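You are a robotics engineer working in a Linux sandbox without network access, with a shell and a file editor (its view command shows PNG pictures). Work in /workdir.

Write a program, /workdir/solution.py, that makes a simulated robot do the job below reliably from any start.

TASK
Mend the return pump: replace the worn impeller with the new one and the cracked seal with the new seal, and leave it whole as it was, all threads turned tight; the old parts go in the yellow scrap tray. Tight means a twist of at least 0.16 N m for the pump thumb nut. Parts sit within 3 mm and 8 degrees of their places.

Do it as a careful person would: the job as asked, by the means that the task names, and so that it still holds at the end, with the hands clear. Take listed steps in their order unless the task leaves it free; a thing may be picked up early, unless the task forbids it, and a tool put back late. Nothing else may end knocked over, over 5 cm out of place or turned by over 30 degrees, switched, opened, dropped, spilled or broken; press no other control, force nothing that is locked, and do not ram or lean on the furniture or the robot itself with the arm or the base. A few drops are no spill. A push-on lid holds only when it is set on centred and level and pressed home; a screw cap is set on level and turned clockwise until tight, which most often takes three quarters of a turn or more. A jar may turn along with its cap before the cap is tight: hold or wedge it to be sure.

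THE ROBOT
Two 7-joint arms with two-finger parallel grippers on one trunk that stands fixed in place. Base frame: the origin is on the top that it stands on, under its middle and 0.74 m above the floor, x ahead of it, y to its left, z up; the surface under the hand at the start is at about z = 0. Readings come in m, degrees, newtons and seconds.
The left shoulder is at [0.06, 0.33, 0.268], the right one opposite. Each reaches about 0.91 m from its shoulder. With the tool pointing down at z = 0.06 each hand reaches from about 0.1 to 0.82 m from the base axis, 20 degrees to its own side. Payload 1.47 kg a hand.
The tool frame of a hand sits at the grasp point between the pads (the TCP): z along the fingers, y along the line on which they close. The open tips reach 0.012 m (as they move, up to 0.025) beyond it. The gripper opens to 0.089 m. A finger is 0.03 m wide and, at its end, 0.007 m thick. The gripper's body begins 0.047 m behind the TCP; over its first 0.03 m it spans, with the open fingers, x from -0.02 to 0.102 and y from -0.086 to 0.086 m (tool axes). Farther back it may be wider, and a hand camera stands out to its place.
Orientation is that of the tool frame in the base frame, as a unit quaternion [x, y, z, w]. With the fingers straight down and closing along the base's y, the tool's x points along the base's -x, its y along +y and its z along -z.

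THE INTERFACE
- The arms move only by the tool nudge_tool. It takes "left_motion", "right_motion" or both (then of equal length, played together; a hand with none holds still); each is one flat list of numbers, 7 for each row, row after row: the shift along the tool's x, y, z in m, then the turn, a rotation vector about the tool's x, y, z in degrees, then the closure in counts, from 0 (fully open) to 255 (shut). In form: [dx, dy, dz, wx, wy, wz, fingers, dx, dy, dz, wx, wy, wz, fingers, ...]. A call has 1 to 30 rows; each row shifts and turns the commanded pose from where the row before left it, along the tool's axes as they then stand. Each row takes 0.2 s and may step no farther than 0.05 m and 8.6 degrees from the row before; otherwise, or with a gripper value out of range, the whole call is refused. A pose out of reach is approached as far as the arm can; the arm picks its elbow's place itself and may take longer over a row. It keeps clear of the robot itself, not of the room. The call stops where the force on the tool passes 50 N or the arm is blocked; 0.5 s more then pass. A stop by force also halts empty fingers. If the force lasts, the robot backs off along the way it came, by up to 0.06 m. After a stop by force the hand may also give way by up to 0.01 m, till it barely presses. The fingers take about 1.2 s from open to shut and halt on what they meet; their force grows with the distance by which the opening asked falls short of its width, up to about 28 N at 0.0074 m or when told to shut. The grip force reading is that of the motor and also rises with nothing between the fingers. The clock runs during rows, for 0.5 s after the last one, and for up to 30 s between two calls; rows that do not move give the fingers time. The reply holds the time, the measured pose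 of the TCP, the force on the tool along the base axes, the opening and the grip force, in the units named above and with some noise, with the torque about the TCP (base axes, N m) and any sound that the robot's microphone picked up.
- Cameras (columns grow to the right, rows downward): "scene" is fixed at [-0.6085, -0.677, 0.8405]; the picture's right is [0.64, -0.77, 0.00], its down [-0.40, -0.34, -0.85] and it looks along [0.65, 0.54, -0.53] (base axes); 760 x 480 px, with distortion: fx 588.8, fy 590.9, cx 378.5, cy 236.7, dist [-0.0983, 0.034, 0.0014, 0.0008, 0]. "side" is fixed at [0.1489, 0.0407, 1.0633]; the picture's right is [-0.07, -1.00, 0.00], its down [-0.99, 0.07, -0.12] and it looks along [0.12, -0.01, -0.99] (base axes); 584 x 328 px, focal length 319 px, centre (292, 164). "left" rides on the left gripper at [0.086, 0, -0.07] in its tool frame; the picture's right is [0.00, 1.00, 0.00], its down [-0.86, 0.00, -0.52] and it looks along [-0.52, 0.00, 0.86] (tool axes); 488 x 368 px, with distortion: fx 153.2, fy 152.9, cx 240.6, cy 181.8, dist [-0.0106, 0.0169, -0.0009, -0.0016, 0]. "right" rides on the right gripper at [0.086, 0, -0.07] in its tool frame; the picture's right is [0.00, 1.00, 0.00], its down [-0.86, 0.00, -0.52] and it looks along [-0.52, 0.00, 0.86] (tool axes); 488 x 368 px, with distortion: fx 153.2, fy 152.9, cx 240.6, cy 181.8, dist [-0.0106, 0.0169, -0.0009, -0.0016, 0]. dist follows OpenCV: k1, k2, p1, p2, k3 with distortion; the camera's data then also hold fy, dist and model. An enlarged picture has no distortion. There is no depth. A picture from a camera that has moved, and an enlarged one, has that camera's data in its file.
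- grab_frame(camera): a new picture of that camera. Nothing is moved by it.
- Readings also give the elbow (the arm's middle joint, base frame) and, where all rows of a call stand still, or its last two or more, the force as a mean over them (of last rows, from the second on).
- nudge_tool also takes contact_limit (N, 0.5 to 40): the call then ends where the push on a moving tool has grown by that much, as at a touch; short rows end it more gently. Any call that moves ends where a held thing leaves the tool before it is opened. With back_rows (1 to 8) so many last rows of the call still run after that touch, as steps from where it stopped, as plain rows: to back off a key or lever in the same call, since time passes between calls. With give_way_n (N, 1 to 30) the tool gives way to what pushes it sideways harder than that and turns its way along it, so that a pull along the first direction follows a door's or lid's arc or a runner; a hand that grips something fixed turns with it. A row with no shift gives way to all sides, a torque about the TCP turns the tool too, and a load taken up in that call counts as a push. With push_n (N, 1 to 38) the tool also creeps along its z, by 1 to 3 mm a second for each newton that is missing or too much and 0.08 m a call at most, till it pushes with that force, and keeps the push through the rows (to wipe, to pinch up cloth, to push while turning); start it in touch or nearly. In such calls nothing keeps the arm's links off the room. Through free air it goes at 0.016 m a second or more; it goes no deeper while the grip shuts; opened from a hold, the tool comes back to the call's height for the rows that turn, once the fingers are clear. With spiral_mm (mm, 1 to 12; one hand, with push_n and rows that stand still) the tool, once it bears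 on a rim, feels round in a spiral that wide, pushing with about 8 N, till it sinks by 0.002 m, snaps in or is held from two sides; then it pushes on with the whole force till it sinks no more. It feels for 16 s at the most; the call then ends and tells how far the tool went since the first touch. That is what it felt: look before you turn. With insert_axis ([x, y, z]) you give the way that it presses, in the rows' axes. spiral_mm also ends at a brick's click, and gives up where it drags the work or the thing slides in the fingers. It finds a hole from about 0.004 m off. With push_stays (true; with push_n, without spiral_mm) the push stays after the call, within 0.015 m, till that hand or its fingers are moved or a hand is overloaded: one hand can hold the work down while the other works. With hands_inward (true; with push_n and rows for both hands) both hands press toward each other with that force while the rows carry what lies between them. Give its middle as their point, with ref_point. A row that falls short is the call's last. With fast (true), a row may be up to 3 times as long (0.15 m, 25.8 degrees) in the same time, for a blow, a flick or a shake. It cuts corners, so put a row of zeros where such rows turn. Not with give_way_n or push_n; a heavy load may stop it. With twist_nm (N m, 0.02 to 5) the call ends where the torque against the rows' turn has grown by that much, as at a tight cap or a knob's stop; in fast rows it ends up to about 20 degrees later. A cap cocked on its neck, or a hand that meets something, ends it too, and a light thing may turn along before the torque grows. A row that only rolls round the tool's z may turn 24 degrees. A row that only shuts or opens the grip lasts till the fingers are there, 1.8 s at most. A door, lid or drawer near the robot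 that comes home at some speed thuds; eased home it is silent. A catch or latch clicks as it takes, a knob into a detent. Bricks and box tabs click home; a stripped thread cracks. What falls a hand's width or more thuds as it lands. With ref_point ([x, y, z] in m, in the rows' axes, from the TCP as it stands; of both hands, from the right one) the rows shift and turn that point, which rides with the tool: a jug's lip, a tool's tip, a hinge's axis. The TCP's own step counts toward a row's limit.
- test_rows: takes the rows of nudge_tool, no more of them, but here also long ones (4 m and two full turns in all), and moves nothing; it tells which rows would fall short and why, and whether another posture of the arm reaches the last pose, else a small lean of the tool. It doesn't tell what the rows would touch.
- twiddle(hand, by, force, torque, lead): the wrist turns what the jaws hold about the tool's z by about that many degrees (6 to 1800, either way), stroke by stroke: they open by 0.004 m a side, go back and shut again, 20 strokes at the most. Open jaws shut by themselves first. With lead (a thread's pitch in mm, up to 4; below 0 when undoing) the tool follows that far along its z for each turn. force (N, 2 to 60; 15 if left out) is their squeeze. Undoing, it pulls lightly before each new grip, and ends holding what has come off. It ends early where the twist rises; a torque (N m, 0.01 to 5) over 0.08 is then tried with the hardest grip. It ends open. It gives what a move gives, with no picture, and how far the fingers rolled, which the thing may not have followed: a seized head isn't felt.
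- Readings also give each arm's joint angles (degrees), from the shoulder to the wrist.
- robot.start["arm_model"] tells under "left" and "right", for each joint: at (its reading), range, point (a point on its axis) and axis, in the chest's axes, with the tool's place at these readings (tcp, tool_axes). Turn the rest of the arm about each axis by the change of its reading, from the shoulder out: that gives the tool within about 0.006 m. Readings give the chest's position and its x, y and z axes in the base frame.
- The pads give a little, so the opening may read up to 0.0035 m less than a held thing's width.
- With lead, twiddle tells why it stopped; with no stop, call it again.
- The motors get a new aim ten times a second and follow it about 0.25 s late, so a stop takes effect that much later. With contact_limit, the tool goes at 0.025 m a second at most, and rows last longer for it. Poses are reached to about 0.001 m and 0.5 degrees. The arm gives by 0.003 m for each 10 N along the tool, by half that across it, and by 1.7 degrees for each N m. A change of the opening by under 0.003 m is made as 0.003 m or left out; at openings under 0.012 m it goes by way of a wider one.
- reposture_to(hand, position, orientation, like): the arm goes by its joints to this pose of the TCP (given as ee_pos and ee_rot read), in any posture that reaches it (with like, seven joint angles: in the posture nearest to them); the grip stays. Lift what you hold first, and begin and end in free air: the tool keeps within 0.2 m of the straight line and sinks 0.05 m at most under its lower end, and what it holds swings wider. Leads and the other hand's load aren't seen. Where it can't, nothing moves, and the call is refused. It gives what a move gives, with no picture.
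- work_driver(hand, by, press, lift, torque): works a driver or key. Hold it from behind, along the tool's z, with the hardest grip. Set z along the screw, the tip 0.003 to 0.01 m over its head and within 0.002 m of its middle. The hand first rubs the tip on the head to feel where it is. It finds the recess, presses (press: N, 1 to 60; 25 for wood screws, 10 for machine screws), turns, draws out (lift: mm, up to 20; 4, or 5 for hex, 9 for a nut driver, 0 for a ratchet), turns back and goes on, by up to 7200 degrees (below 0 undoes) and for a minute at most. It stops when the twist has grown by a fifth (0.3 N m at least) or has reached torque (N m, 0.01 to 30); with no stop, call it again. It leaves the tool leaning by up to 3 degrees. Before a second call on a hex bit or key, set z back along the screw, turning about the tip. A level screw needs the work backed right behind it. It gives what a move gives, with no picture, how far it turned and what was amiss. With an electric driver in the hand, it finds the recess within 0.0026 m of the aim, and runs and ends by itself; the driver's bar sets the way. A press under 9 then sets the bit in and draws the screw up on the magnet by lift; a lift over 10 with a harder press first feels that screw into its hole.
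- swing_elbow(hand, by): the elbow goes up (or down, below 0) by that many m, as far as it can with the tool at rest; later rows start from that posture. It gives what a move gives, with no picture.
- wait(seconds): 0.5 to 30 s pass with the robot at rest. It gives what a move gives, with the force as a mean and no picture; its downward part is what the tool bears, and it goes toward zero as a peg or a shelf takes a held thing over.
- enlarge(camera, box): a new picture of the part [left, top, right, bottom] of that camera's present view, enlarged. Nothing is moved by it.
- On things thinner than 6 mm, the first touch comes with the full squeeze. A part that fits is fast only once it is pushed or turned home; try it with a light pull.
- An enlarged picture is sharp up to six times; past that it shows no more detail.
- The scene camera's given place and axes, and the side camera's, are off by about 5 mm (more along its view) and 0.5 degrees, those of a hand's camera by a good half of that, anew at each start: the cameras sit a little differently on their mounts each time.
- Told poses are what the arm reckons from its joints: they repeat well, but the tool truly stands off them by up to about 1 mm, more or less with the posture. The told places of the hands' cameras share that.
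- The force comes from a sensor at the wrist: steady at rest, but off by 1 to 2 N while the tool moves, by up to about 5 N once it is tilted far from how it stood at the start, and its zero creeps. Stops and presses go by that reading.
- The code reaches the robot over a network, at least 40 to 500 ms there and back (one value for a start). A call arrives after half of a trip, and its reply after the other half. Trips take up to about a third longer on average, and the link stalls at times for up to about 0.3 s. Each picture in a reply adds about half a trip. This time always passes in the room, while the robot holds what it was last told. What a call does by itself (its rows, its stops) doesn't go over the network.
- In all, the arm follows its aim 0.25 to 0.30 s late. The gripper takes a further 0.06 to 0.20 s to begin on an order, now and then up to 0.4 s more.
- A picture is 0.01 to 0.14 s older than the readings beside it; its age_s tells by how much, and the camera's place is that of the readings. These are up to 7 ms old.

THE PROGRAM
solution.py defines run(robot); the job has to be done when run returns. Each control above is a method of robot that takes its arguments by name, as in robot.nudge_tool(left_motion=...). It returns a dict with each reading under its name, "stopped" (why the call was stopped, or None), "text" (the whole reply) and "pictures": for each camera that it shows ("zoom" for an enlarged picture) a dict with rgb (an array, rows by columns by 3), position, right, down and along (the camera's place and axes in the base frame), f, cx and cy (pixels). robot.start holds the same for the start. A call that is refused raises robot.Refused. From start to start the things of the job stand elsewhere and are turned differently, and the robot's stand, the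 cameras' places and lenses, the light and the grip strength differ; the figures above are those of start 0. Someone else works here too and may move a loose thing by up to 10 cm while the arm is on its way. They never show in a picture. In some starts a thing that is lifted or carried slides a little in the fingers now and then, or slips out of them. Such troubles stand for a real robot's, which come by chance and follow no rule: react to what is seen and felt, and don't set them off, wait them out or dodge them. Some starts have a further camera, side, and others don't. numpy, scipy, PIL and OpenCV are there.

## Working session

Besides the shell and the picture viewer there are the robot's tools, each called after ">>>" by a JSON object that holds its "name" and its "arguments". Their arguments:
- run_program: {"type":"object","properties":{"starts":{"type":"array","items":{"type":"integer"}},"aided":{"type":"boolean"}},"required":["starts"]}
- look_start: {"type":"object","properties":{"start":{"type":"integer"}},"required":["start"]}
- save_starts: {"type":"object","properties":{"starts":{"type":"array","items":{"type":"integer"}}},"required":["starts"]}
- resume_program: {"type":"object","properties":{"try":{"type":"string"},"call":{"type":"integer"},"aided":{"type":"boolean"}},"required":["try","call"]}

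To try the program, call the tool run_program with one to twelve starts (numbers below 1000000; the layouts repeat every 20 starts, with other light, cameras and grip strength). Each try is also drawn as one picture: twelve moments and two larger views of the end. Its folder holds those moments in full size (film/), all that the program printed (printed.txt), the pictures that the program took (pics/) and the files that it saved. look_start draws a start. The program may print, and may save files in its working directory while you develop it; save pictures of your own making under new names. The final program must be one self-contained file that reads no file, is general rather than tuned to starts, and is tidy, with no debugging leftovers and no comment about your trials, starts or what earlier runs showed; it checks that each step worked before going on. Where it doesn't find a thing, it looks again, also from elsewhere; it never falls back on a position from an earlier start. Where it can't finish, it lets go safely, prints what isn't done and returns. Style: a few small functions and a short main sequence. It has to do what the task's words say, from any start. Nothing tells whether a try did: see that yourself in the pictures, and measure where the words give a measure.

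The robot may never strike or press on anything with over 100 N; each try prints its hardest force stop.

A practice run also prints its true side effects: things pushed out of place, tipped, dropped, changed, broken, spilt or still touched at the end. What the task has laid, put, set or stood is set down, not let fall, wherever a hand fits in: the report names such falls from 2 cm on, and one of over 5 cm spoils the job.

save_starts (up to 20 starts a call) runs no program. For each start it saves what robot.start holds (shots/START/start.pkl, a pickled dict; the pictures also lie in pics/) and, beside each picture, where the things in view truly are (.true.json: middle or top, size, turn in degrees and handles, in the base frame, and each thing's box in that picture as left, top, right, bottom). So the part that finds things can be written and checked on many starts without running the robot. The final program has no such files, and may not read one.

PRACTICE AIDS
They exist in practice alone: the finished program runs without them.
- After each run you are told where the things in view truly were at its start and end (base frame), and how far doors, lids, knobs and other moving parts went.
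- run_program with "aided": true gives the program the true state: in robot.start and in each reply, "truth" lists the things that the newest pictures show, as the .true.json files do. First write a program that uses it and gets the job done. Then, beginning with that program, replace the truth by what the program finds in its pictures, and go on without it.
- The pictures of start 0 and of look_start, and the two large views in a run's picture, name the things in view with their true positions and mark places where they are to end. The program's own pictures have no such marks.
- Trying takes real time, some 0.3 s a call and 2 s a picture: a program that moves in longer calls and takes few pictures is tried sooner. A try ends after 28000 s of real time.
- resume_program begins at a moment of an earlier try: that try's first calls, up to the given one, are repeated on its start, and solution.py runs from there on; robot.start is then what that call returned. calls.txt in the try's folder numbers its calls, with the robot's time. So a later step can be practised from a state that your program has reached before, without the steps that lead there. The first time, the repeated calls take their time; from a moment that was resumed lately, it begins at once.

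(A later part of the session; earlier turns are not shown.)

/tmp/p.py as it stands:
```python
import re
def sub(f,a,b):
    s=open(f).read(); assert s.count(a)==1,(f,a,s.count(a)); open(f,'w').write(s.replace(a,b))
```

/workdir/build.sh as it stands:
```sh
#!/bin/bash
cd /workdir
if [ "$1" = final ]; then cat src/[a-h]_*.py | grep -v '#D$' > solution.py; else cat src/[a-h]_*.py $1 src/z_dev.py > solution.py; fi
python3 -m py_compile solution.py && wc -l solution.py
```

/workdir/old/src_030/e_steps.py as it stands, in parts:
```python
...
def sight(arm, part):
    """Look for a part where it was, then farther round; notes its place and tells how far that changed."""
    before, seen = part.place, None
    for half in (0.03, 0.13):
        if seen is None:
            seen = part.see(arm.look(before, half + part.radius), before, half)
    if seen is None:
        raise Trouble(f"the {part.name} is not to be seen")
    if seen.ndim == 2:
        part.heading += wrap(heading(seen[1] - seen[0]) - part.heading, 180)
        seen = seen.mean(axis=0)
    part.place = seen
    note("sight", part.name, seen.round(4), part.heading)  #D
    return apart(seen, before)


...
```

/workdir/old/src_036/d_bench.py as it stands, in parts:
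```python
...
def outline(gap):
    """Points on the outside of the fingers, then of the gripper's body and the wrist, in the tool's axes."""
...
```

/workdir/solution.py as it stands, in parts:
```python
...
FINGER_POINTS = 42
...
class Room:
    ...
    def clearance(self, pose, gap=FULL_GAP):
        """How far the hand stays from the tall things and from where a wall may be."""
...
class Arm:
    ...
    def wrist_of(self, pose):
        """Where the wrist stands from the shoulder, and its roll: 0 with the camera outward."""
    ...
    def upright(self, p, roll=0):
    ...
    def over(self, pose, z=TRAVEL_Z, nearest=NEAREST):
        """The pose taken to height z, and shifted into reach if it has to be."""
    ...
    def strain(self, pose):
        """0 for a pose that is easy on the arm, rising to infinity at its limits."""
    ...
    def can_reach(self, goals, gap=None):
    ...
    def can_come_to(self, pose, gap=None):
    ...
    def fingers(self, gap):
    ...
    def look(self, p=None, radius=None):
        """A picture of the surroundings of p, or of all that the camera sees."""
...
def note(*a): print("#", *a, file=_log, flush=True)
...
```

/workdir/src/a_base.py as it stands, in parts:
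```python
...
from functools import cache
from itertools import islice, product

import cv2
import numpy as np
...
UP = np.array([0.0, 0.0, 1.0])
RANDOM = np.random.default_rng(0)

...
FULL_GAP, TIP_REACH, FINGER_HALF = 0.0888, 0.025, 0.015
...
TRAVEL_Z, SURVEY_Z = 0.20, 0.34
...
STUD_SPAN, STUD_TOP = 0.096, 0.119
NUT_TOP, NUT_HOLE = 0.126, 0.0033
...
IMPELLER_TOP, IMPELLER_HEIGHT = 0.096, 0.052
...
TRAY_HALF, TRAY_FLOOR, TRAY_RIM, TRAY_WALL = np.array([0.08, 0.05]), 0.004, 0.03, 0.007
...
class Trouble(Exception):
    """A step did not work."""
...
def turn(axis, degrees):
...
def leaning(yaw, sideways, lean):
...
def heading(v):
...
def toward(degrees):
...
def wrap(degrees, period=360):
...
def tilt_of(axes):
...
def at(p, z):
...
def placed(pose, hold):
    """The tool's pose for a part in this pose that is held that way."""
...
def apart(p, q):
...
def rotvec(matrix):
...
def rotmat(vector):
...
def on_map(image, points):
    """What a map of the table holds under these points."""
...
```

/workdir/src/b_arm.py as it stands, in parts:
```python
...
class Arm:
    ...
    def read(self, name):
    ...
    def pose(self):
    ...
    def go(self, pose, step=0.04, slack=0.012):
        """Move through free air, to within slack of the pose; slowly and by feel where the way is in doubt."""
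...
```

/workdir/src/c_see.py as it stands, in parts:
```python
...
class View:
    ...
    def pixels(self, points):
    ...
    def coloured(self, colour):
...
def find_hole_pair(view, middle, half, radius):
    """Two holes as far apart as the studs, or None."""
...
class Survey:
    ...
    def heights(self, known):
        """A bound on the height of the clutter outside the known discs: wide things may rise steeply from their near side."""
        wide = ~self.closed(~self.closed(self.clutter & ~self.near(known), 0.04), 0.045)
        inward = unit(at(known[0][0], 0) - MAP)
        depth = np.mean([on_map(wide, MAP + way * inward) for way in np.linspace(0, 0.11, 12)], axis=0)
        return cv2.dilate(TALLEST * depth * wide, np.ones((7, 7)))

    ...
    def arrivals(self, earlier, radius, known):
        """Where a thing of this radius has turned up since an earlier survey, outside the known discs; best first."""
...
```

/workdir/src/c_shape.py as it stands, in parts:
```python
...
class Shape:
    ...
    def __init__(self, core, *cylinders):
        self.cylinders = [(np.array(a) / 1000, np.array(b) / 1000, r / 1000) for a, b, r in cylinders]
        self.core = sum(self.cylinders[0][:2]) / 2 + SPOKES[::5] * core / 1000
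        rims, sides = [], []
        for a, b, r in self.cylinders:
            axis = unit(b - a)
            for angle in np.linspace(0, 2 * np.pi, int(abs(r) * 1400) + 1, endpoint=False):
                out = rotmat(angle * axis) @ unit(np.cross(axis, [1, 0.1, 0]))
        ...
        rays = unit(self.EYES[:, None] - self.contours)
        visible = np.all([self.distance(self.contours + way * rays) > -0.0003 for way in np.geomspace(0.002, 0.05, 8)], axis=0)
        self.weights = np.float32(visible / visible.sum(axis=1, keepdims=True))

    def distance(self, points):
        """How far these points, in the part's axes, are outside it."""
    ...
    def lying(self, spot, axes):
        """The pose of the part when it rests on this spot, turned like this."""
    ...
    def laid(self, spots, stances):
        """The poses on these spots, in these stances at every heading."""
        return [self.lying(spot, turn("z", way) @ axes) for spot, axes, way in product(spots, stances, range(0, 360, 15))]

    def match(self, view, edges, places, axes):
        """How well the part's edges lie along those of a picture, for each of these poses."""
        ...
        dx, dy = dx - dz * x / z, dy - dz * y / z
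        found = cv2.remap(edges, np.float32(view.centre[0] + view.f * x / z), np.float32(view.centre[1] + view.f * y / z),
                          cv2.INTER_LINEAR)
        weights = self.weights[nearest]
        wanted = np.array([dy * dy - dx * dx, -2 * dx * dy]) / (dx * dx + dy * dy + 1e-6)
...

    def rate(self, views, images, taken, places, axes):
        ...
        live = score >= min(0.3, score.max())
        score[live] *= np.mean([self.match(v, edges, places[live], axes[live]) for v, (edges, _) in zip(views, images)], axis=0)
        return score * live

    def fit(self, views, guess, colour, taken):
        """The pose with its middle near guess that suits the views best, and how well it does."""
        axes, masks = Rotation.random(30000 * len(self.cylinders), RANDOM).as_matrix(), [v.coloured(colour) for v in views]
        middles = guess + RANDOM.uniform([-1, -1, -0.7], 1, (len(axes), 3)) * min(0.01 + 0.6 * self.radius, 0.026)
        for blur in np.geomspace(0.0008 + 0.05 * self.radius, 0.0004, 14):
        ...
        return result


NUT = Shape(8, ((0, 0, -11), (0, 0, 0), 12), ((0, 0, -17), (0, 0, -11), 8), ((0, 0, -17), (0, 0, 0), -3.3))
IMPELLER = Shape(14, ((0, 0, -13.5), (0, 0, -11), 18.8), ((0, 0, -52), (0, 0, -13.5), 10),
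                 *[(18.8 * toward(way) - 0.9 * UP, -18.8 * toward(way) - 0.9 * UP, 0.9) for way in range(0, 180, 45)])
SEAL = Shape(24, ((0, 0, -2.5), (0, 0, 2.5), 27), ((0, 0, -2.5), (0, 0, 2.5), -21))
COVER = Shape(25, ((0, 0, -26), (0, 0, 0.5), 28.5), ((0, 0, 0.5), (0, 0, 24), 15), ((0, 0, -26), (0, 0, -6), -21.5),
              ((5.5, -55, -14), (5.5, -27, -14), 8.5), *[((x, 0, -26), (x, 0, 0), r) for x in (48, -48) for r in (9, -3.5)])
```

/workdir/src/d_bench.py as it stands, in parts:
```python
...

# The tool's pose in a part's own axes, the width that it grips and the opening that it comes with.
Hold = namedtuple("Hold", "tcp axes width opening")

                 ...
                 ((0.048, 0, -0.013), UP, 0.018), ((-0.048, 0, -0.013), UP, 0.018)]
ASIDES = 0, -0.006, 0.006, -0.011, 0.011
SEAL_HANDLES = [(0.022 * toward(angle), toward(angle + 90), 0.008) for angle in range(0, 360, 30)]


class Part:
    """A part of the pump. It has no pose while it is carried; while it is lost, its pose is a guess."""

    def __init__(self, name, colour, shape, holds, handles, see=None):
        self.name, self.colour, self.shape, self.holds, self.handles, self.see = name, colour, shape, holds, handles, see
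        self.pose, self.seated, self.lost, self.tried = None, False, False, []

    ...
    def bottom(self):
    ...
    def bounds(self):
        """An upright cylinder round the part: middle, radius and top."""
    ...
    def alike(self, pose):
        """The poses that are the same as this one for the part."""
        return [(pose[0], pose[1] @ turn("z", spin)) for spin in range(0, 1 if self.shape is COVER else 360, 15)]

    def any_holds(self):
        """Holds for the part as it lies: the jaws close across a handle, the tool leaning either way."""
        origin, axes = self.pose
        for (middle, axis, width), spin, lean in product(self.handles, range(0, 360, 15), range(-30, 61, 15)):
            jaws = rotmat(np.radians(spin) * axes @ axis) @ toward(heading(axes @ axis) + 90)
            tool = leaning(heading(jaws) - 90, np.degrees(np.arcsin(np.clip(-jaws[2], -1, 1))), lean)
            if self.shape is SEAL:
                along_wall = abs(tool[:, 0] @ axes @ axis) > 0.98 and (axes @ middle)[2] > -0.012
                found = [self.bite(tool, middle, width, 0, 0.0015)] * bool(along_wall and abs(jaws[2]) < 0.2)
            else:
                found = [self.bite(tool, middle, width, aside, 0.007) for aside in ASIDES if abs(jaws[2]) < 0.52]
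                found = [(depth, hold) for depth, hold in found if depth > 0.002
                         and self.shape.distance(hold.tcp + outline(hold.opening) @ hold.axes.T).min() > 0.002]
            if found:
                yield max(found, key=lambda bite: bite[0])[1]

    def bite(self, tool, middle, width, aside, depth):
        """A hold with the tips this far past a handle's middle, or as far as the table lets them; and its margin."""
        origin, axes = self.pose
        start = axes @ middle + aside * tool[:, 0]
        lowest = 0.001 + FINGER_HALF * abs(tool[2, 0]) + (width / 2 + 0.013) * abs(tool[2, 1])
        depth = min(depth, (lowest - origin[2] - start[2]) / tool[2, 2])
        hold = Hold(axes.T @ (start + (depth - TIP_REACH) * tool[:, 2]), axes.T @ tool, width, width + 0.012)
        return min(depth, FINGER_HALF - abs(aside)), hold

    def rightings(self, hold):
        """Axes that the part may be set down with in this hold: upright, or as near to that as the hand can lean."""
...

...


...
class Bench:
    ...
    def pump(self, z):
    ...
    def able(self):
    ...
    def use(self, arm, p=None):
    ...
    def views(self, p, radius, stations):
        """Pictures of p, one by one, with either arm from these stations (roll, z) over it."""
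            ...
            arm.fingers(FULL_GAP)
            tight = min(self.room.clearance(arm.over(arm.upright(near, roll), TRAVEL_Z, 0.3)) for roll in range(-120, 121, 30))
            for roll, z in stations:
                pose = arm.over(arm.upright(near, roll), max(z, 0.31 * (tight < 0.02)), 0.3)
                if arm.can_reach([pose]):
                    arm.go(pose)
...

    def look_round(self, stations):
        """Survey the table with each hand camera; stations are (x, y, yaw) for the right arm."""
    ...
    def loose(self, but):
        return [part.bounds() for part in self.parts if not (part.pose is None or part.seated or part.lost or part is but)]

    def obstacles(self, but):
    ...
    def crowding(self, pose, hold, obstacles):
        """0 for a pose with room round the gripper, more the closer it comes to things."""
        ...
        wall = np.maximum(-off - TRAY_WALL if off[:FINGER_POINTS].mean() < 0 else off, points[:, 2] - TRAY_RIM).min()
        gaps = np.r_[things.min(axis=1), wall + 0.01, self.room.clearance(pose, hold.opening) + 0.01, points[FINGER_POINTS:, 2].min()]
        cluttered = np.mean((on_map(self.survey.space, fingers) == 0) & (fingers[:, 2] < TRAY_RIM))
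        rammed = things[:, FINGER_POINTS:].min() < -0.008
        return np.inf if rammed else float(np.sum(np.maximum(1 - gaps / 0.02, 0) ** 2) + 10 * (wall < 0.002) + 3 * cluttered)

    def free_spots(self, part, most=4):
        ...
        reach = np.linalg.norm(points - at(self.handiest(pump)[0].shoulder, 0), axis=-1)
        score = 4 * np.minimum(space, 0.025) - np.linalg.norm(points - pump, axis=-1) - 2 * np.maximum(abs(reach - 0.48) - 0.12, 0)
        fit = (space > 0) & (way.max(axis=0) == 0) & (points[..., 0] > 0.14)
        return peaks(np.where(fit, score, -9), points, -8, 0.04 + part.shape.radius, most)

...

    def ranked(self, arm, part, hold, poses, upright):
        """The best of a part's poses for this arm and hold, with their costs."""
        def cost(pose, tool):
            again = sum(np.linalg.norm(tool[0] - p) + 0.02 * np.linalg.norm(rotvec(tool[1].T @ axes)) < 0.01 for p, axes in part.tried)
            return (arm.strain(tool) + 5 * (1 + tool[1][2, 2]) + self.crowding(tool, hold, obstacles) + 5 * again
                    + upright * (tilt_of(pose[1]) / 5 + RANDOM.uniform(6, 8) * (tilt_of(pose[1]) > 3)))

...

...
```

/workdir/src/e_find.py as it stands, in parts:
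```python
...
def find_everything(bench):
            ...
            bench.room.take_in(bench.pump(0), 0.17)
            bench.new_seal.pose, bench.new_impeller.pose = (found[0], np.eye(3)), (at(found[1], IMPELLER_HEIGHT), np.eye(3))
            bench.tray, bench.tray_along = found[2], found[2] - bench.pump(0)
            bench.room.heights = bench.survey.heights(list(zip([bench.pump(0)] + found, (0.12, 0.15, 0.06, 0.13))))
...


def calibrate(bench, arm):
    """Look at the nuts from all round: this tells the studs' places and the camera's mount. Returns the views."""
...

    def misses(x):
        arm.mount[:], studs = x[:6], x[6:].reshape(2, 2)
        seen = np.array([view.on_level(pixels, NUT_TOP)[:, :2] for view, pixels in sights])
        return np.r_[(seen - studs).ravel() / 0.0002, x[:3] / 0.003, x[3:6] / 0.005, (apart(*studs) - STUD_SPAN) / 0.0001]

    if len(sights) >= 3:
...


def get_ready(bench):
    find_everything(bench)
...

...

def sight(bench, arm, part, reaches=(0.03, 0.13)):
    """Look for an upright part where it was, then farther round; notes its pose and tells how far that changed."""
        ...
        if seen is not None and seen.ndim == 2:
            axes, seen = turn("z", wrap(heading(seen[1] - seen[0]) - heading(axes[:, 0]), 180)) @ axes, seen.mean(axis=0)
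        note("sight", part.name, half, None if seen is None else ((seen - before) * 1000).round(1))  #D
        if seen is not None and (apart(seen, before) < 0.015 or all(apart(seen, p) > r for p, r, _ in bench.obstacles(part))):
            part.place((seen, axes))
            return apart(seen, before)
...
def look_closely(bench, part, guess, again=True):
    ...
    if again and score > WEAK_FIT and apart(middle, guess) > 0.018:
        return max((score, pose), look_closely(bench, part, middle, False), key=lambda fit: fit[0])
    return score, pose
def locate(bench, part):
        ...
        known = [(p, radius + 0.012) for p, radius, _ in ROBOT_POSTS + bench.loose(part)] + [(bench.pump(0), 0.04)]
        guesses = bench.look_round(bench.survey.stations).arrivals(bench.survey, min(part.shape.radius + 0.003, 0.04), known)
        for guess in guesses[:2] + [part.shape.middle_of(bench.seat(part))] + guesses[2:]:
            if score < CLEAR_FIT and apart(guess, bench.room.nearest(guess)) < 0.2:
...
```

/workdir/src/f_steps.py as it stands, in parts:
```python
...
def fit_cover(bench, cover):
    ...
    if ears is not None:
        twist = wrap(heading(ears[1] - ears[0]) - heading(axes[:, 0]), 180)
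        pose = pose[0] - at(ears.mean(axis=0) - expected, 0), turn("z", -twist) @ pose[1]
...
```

```bash
cd /workdir && cat > /tmp/e3.py <<'E'
exec(open('/tmp/p.py').read())
s=open('src/d_bench.py').read()
a=s.index("    def any_holds(self):"); b=s.index("    def rightings(")
s=s[:a]+'''    def any_holds(self):
        """Holds for the part as it lies: the jaws close across a handle, the tool leaning either way."""
        axes = self.pose[1]
        for (middle, axis, width), spin, lean in product(self.handles, range(0, 360, 15), range(-30, 61, 15)):
            jaws = rotmat(np.radians(spin) * axes @ axis) @ toward(heading(axes @ axis) + 90)
            if abs(jaws[2]) < (0.2 if self.shape is SEAL else 0.52):
                tool = leaning(heading(jaws) - 90, np.degrees(np.arcsin(-jaws[2])), lean)
                holds = sorted((self.hold_on(middle, width, tool, aside) for aside in ASIDES), key=lambda h: h.risk)
                yield from islice((hold for hold in holds if hold.risk < 0.72 and self.admits(hold, middle, axis)), 1)

    def hold_on(self, middle, width, tool, aside):
        """The hold with the tips well past a handle's middle, or as far as the surface under the part lets them go."""
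        origin, axes = self.pose
        start, wanted = axes @ middle + aside * tool[:, 0], 0.0015 if self.shape is SEAL else 0.007
        lowest = self.bottom() + 0.001 + FINGER_HALF * abs(tool[2, 0]) + (width / 2 + 0.013) * abs(tool[2, 1])
        depth = min(wanted, (lowest - origin[2] - start[2]) / tool[2, 2])
        risk = 1 - min(depth, FINGER_HALF - abs(aside)) / wanted
        return Hold(axes.T @ (start + (depth - TIP_REACH) * tool[:, 2]), axes.T @ tool, width, width + 0.012, risk)

    def admits(self, hold, middle, axis):
        """Whether the open fingers clear the part; those at a ring must run along its wall, and not under its arch."""
        if self.shape is SEAL:
            return abs(hold.axes[:, 0] @ axis) > 0.95 and self.pose[1][2] @ middle > -0.012
        return self.shape.distance(hold.tcp + outline(hold.opening) @ hold.axes.T).min() > 0.002

'''+s[b:]
open('src/d_bench.py','w').write(s)
sub('src/d_bench.py','''# The tool's pose in a part's own axes, the width that it grips and the opening that it comes with.
Hold = namedtuple("Hold", "tcp axes width opening")''','''# The tool's pose in a part's own axes, the width that it grips, the opening that it comes with, and how shallow it is.
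Hold = namedtuple("Hold", "tcp axes width opening risk", defaults=[0])''')
sub('src/d_bench.py','''ASIDES = 0, -0.006, 0.006, -0.011, 0.011
''','')
sub('src/d_bench.py','''for angle in range(0, 360, 30)]

''','''for angle in range(0, 360, 30)]
ASIDES = 0, -0.006, 0.006, -0.011, 0.011

# The tilt from which a part that is let go still comes to stand.
STEADY = {NUT: 25, IMPELLER: 3, SEAL: 80, COVER: 45}

''')
sub('src/d_bench.py',"RANDOM.uniform(6, 8) * (tilt_of(pose[1]) > 3)","RANDOM.uniform(6, 8) * (tilt_of(pose[1]) > STEADY[part.shape])")
sub('src/d_bench.py',"+ 5 * again\n","+ 5 * again + hold.risk\n")
E
python3 /tmp/e3.py && ./build.sh && python3 src/o_right.py runs/043_start154
```

```text
1602 solution.py
cover 180 0 holds 241 right w 0.057 [(30, 0, 0.2, 0.1), (63, -25, 0.4, 0.2)] -> 90 t 16
cover 180 130 holds 241 left w 0.017 [(47, 15, 1.0, 1.3), (60, 0, 0.4, 0.2)] -> 76 t 15
cover 135 0 holds 44 right w 0.03 [(45, 0, 2.8, 0.0), (45, 0, 0.0, 0.9)] -> 45 t 3
cover 135 130 holds 44 left w 0.057 [(33, 30, 0.6, 0.8), (45, 0, 0.3, 0.0)] -> 85 t 3
cover 119 0 holds 177 right w 0.017 [(33, -14, 0.0, 0.7), (50, 25, 0.1, 0.1)] -> 36 t 10
cover 119 130 holds 177 right w 0.017 [(60, 0, 1.3, 0.0), (30, 0, 0.0, 0.6)] -> 29 t 12
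cover 150 0 holds 203 right w 0.018 [(15, 0, 0.1, 0.7), (60, 0, 1.6, 0.2)] -> 75 t 13
cover 150 130 holds 203 right w 0.018 [(31, -7, 0.7, 0.5), (60, 0, 0.1, 0.1)] -> 61 t 14
cover 90 0 holds 230 right w 0.03 [(15, 0, 0.3, 0.1), (60, 0, 0.0, 0.0)] -> 15 t 15
cover 90 130 holds 230 right w 0.017 [(50, 24, 0.1, 0.0), (30, 0, 0.1, 0.6)] -> 15 t 12
cover 110 0 holds 207 right w 0.03 [(15, 0, 0.8, 0.1), (60, 0, 0.0, 0.1)] -> 35 t 14
cover 110 130 holds 207 right w 0.017 [(62, 21, 0.6, 0.1), (30, 0, 0.0, 0.6)] -> 23 t 10
cover 122 0 holds 123 left w 0.018 [(50, -25, 0.1, 2.0), (45, 0, 0.0, 0.1)] -> 36 t 8
cover 122 130 holds 123 right w 0.017 [(30, 0, 1.5, 0.2), (63, -25, 0.3, 0.6)] -> 36 t 7
thumb nut 90 0 holds 42 right w 0.024 [(47, 15, 1.4, 0.0), (30, 0, 1.8, 0.0)] -> 15 t 3
thumb nut 90 130 holds 42 left w 0.024 [(15, 0, 2.7, 0.8), (30, 0, 0.9, 0.0)] -> 45 t 3
thumb nut 180 0 holds 168 left w 0.024 [(60, 0, 2.1, 1.0), (30, 0, 0.6, 0.0)] -> 90 t 12
thumb nut 180 130 holds 168 right w 0.024 [(45, 0, 0.4, 0.0), (15, 0, 0.1, 0.0)] -> 120 t 13
thumb nut 51 0 holds 54 right w 0.024 [(30, 0, 1.0, 0.0), (15, 0, 0.2, 0.0)] -> 6 t 4
thumb nut 51 130 holds 54 left w 0.024 [(15, 0, 0.2, 0.8), (30, 0, 0.4, 0.0)] -> 6 t 4
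new impeller 77 0 holds 62 right w 0.037 [(47, 15, 1.2, 0.1), (32, 0, 0.0, 0.0)] -> 0 t 4
new impeller 77 130 holds 62 left w 0.037 [(21, -15, 0.2, 1.5), (45, 0, 0.5, 0.1)] -> 17 t 4
new impeller 180 0 holds 168 left w 0.037 [(60, 0, 2.1, 1.0), (30, 0, 0.2, 0.0)] -> 90 t 12
new impeller 180 130 holds 168 left w 0.037 [(45, 0, 0.4, 0.8), (30, 0, 0.2, 0.0)] -> 105 t 13
new seal 0 0 holds 72 right w 0.008 [(0, 0, 0.2, 0.0), (0, 0, 0.2, 0.0)] -> 0 t 7
new seal 0 130 holds 72 right w 0.008 [(0, 0, 0.2, 0.0), (0, 0, 0.2, 0.0)] -> 0 t 7
new seal 25 0 holds 60 right w 0.008 [(15, 0, 0.0, 0.0), (10, 0, 0.3, 0.0)] -> 0 t 6
new seal 25 130 holds 60 left w 0.008 [(15, 0, 0.0, 1.0), (10, 0, 0.3, 0.0)] -> 0 t 6
new seal 60 0 holds 50 right w 0.008 [(45, 0, 0.6, 0.0), (15, 0, 0.4, 0.0)] -> 0 t 4
new seal 60 130 holds 50 right w 0.008 [(15, 0, 0.0, 0.0), (25, 25, 0.0, 0.0)] -> 32 t 3
new seal 88 0 holds 40 right w 0.008 [(45, -7, 0.7, 0.1), (25, 25, 0.0, 0.0)] -> 47 t 3
new seal 88 130 holds 40 right w 0.008 [(0, 0, 0.0, 0.1), (25, 25, 0.0, 0.0)] -> 63 t 2
```

```bash
cd /workdir && time python3 /tmp/refit1.py "e['name']=='thumb nut'" | tail -12 | cut -c1-900; sed -i 's/\* min(0.01 + 0.6 \* self.radius, 0.026)/* 0.026/' src/c_shape.py; python3 /tmp/refit1.py "e['name']=='thumb nut'" | tail -12 | cut -c1-900
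```

```text
037_start116 210 thumb nut True 0.54 -> True 0.28 [0.212 0.347 0.012] 50 ([0.211, 0.347, 0.011], '49')
('thumb nut', np.False_) 9 [0.05, 0.07, 0.07, 0.08, 0.11, 0.12, 0.14, 0.15, 0.23]
('thumb nut', True) 17 [0.28, 0.39, 0.39, 0.43, 0.5, 0.64, 0.66, 0.67, 0.68, 0.69, 0.7, 0.7, 0.7, 0.71, 0.72, 0.73, 0.73]
7.905277811563932
037_start116 210 thumb nut True 0.54 -> True 0.29 [0.212 0.347 0.012] 51 ([0.211, 0.347, 0.011], '49')
('thumb nut', np.False_) 9 [0.07, 0.07, 0.08, 0.11, 0.11, 0.14, 0.15, 0.21, 0.25]
('thumb nut', True) 17 [0.29, 0.39, 0.39, 0.43, 0.51, 0.63, 0.67, 0.67, 0.68, 0.69, 0.69, 0.69, 0.7, 0.71, 0.72, 0.73, 0.73]
7.83906378195836
real	1m59.286s
user	3m52.583s
sys	0m1.125s
```

```bash
cd /workdir && ./build.sh final && awk 'length>120{print FILENAME":"FNR": "length}' src/[a-h]_*.py | while IFS=: read f n l; do s=$(sed -n ${n}p $f); case "$s" in *"#D") ;; *) echo "$f:$n $l";; esac; done; python3 - <<'E'
import ast,re,collections
s=open('/workdir/solution.py').read(); t=ast.parse(s)
names=set()
for n in ast.walk(t):
    if isinstance(n,(ast.FunctionDef,ast.ClassDef)): names.add(n.name)
    if isinstance(n,ast.Name) and isinstance(n.ctx,ast.Store): names.add(n.id)
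    if isinstance(n,ast.Attribute) and isinstance(n.ctx,ast.Store): names.add(n.attr)
    if isinstance(n,ast.alias): names.add(n.asname or n.name)
print([n for n in names if len(re.findall(r'\b'+n+r'\b',s))<2])
for f in ast.walk(t):
    if isinstance(f,ast.FunctionDef):
        seg=ast.get_source_segment(s,f)
        for n in ast.walk(f):
            nm=n.id if isinstance(n,ast.Name) and isinstance(n.ctx,ast.Store) else n.arg if isinstance(n,ast.arg) else None
            if nm and nm not in('_','self') and len(re.findall(r'\b'+nm+r'\b',seg))<2: print('unused',f.name,nm)
        if f.end_lineno-f.lineno>20: print('long',f.name,f.end_lineno-f.lineno)
E
grep -n "note(\|#D" solution.py
```

```text
1514 solution.py
src/c_see.py:249  126
src/c_shape.py:27  127
src/c_shape.py:49  122
src/c_shape.py:59  122
src/c_shape.py:72  128
src/c_shape.py:77  123
src/c_shape.py:100  124
src/d_bench.py:35  121
src/d_bench.py:172  127
src/d_bench.py:193  123
src/d_bench.py:209  134
src/d_bench.py:212  125
src/d_bench.py:225  131
src/d_bench.py:238  135
src/d_bench.py:239  125
src/d_bench.py:247  125
src/d_bench.py:248  130
src/e_find.py:27  124
src/e_find.py:50  122
src/e_find.py:103  121
src/e_find.py:105  126
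src/e_find.py:131  125
[]
long calibrate 24
```

```bash
cd /workdir && cat > /tmp/e4.py <<'E'
exec(open('/tmp/p.py').read())
sub('src/c_see.py','"""A bound on the height of the clutter outside the known discs: wide things may rise steeply from their near side."""','"""A bound on the clutter\'s height outside the known discs: wide things may rise from their near side."""')
f='src/c_shape.py'
sub(f,'''        visible = np.all([self.distance(self.contours + way * rays) > -0.0003 for way in np.geomspace(0.002, 0.05, 8)], axis=0)
''','''        outside = [self.distance(self.contours + way * rays) > -0.0003 for way in np.geomspace(0.002, 0.05, 8)]
        visible = np.all(outside, axis=0)
''')
sub(f,'''        return [self.lying(spot, turn("z", way) @ axes) for spot, axes, way in product(spots, stances, range(0, 360, 15))]
''','''        return [self.lying(spot, turn("z", way) @ axes) for spot, axes, way in product(spots, stances, HEADINGS)]
''')
sub(f,'''        found = cv2.remap(edges, np.float32(view.centre[0] + view.f * x / z), np.float32(view.centre[1] + view.f * y / z),
                          cv2.INTER_LINEAR)
''','''        columns, rows = np.float32([view.centre[0] + view.f * x / z, view.centre[1] + view.f * y / z])
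        found = cv2.remap(edges, columns, rows, cv2.INTER_LINEAR)
''')
sub(f,'''        score[live] *= np.mean([self.match(v, edges, places[live], axes[live]) for v, (edges, _) in zip(views, images)], axis=0)
''','''        matches = [self.match(view, edges, places[live], axes[live]) for view, (edges, _) in zip(views, images)]
        score[live] *= np.mean(matches, axis=0)
''')
sub(f,'''        axes, masks = Rotation.random(30000 * len(self.cylinders), RANDOM).as_matrix(), [v.coloured(colour) for v in views]
''','''        masks = [view.coloured(colour) for view in views]
        axes = Rotation.random(30000 * len(self.cylinders), RANDOM).as_matrix()
''')
sub(f,'''              ((5.5, -55, -14), (5.5, -27, -14), 8.5), *[((x''','''              ((5.5, -55, -14), (5.5, -27, -14), 8.5),
              *[((x''')
sub('src/a_base.py','RANDOM = np','HEADINGS = range(0, 360, 15)\nRANDOM = np')
f='src/d_bench.py'
sub(f,'''        self.name, self.colour, self.shape, self.holds, self.handles, self.see = name, colour, shape, holds, handles, see
''','''        self.name, self.colour, self.shape = name, colour, shape
        self.holds, self.handles, self.see = holds, handles, see
''')
sub(f,'for spin in range(0, 1 if self.shape is COVER else 360, 15)]','for spin in ([0] if self.shape is COVER else HEADINGS)]')
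sub(f,'product(self.handles, range(0, 360, 15), range','product(self.handles, HEADINGS, range')
sub(f,'''            tight = min(self.room.clearance(arm.over(arm.upright(near, roll), TRAVEL_Z, 0.3)) for roll in range(-120, 121, 30))
            for roll, z in stations:
                pose = arm.over(arm.upright(near, roll), max(z, 0.31 * (tight < 0.02)), 0.3)
''','''            sweep = [arm.over(arm.upright(near, roll), TRAVEL_Z, 0.3) for roll in range(-120, 121, 30)]
            lowest = 0.31 if min(map(self.room.clearance, sweep)) < 0.02 else 0
            for roll, z in stations:
                pose = arm.over(arm.upright(near, roll), max(z, lowest), 0.3)
''')
sub(f,'''        return [part.bounds() for part in self.parts if not (part.pose is None or part.seated or part.lost or part is but)]
''','''        """The bounds of the other parts that lie about at known places."""
        return [part.bounds() for part in self.parts
                if not (part is but or part.pose is None or part.seated or part.lost)]
''')
sub(f,'''        gaps = np.r_[things.min(axis=1), wall + 0.01, self.room.clearance(pose, hold.opening) + 0.01, points[FINGER_POINTS:, 2].min()]
        cluttered = np.mean((on_map(self.survey.space, fingers) == 0) & (fingers[:, 2] < TRAY_RIM))
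        rammed = things[:, FINGER_POINTS:].min() < -0.008
        return np.inf if rammed else float(np.sum(np.maximum(1 - gaps / 0.02, 0) ** 2) + 10 * (wall < 0.002) + 3 * cluttered)
''','''        if things[:, FINGER_POINTS:].min() < -0.008:
            return np.inf
        room, table = self.room.clearance(pose, hold.opening), points[FINGER_POINTS:, 2].min()
        gaps = np.r_[things.min(axis=1), wall + 0.01, room + 0.01, table]
        cluttered = np.mean((on_map(self.survey.space, fingers) == 0) & (fingers[:, 2] < TRAY_RIM))
        return float(np.sum(np.maximum(1 - gaps / 0.02, 0) ** 2) + 10 * (wall < 0.002) + 3 * cluttered)
''')
sub(f,'''        score = 4 * np.minimum(space, 0.025) - np.linalg.norm(points - pump, axis=-1) - 2 * np.maximum(abs(reach - 0.48) - 0.12, 0)
''','''        stretch = np.maximum(abs(reach - 0.48) - 0.12, 0)
        score = 4 * np.minimum(space, 0.025) - np.linalg.norm(points - pump, axis=-1) - 2 * stretch
''')
s=open(f).read()
a=s.index("    def ranked(self")
s=s[:a]+'''    def ranked(self, arm, part, hold, poses, upright=False):
        """The best of a part's poses for this arm and hold, with their costs."""
        def cost(pose):
            tcp, tool = placed(pose, hold)
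            if arm.strain((tcp, tool)) == np.inf:
                return np.inf
            again = sum(np.linalg.norm(tcp - p) + 0.02 * np.linalg.norm(rotvec(tool.T @ axes)) < 0.01
                        for p, axes in part.tried)
            tilt = tilt_of(pose[1]) * upright
            return (arm.strain((tcp, tool)) + 5 * (1 + tool[2, 2]) + self.crowding((tcp, tool), hold, obstacles)
                    + hold.risk + 5 * again + tilt / 5 + RANDOM.uniform(6, 8) * (tilt > STEADY[part.shape]))

        obstacles = self.obstacles(part)
        options = sorted(((cost(pose), pose) for pose in poses), key=first)
        return [option for option in options[:8] if option[0] < np.inf]

    def options(self, part, holds, sources, targets):
        """Arm, hold, source and target for a move, the easiest first; targets gives the poses for a hold."""
        ways = [(self.ranked(arm, part, hold, sources), arm, hold) for arm, hold in product(self.able(), holds)]
        found = []
        for picks, arm, hold in sorted((way for way in ways if way[0]), key=lambda way: way[0][0][0])[:400]:
            puts = self.ranked(arm, part, hold, targets(hold), upright=part.see is not None)
            found += [(cost + more + 5 * apart(source[0], target[0]), arm, hold, source, target)
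                      for (cost, source), (more, target) in product(picks, puts)]
        return [option[1:] for option in sorted(found, key=first)]

    def plan(self, part, holds, sources, targets):
        """The easiest of the options that its arm can carry out. That arm is brought in."""
        present, reached = None, {}
        for arm, hold, *ends in self.options(part, holds, sources, targets):
            keys = [(id(arm), id(hold), id(end)) for end in ends]
            for key, end in zip(keys, ends):
                if all(reached.get(k, True) for k in keys):
                    present = arm if arm is present else self.use(arm)
                    reached[key] = reached.get(key) or arm.can_come_to(placed(end, hold), hold.opening)
            if all(reached.get(key) for key in keys):
                note("plan", part.name, arm.side, round(hold.risk, 2), "tests", len(reached), [(placed(e, hold)[0].round(3).tolist(), round(arm.wrist_of(placed(e, hold))[1]), round(tilt_of(-placed(e, hold)[1])), round(tilt_of(e[1])), round(self.crowding(placed(e, hold), hold, self.obstacles(part)), 2)) for e in ends])  #D
                part.tried.append(placed(ends[0], hold))
                return arm, hold, *ends
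        part.lost = not part.seated
        raise Trouble(f"neither arm has a way to move the {part.name}")
'''
s=s.replace("key=first","key=itemgetter(0)")
open(f,'w').write(s)
sub('src/a_base.py','from itertools import islice, product\n','from itertools import islice, product\nfrom operator import itemgetter\n')
f='src/e_find.py'
sub(f,'''            bench.new_seal.pose, bench.new_impeller.pose = (found[0], np.eye(3)), (at(found[1], IMPELLER_HEIGHT), np.eye(3))
''','''            bench.new_seal.pose = found[0], np.eye(3)
            bench.new_impeller.pose = at(found[1], IMPELLER_HEIGHT), np.eye(3)
''')
sub(f,'''        return np.r_[(seen - studs).ravel() / 0.0002, x[:3] / 0.003, x[3:6] / 0.005, (apart(*studs) - STUD_SPAN) / 0.0001]
''','''        span = apart(*studs) - STUD_SPAN
        return np.r_[(seen - studs).ravel() / 0.0002, x[:3] / 0.003, x[3:6] / 0.005, span / 0.0001]
''')
sub(f,'''            axes, seen = turn("z", wrap(heading(seen[1] - seen[0]) - heading(axes[:, 0]), 180)) @ axes, seen.mean(axis=0)
''','''            axes, seen = turn("z", twist_of(seen, axes)) @ axes, seen.mean(axis=0)
''')
sub('src/f_steps.py','twist = wrap(heading(ears[1] - ears[0]) - heading(axes[:, 0]), 180)','twist = twist_of(ears, axes)')
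sub(f,'''def sight(bench''','''def twist_of(ears, axes):
    """How far the line of the cover's ears is turned from where these axes have it."""
    return wrap(heading(ears[1] - ears[0]) - heading(axes[:, 0]), 180)


def sight(bench''')
sub(f,'''        if seen is not None and (apart(seen, before) < 0.015 or all(apart(seen, p) > r for p, r, _ in bench.obstacles(part))):
''','''        if seen is None:
            continue
        if apart(seen, before) < 0.015 or all(apart(seen, p) > radius for p, radius, _ in bench.obstacles(part)):
''')
sub(f,'''        guesses = bench.look_round(bench.survey.stations).arrivals(bench.survey, min(part.shape.radius + 0.003, 0.04), known)
''','''        survey = bench.look_round(bench.survey.stations)
        guesses = survey.arrivals(bench.survey, min(part.shape.radius + 0.003, 0.04), known)
''')
s=open(f).read().replace("key=lambda fit: fit[0]","key=itemgetter(0)")
a=s.index("def calibrate(");b=s.index("def get_ready(")
s=s[:a]+'''def see_nuts(bench, arm):
    """Views of the closed pump from all round, each with the pixels of the two nuts."""
    middle, sights = bench.pump(NUT_TOP), []
    for roll, z in ((0, SURVEY_Z), (-110, 0.2), (-40, 0.175), (40, 0.175), (110, 0.2)):
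        pose = arm.over(arm.upright(middle, roll), z, 0.3)
        if arm.can_reach([pose]):
            arm.go(pose)
            view = arm.look(middle, 0.07)
            nuts = find_hole_pair(view, middle, 0.075, NUT_HOLE)
            if nuts is not None:
                sights.append((view, view.pixels(np.array(sorted(nuts, key=lambda p: apart(p, bench.studs[0]))))))
    return sights


def calibrate(bench, arm):
    """Find the studs' places and the camera's mount that make the views of the nuts agree. Returns the views."""
    sights = see_nuts(bench, bench.use(arm))

'''+s[s.index("    def misses(x):"):]
open(f,'w').write(s)
E
python3 /tmp/e4.py && ./build.sh final && awk 'length>120' solution.py; python3 src/o_right.py runs/043_start154 2>&1 | head -3; cp -r src old/src_044
```

```text
1551 solution.py
cover 180 0 holds 241 right w 0.057 [(30, 0, 0.2, 0.1), (63, -25, 0.4, 0.2)] -> 90 t 16
cover 180 130 holds 241 left w 0.017 [(47, 15, 1.0, 1.3), (60, 0, 0.4, 0.2)] -> 76 t 15
cover 135 0 holds 44 right w 0.03 [(45, 0, 2.8, 0.0), (45, 0, 0.0, 0.9)] -> 45 t 2
```

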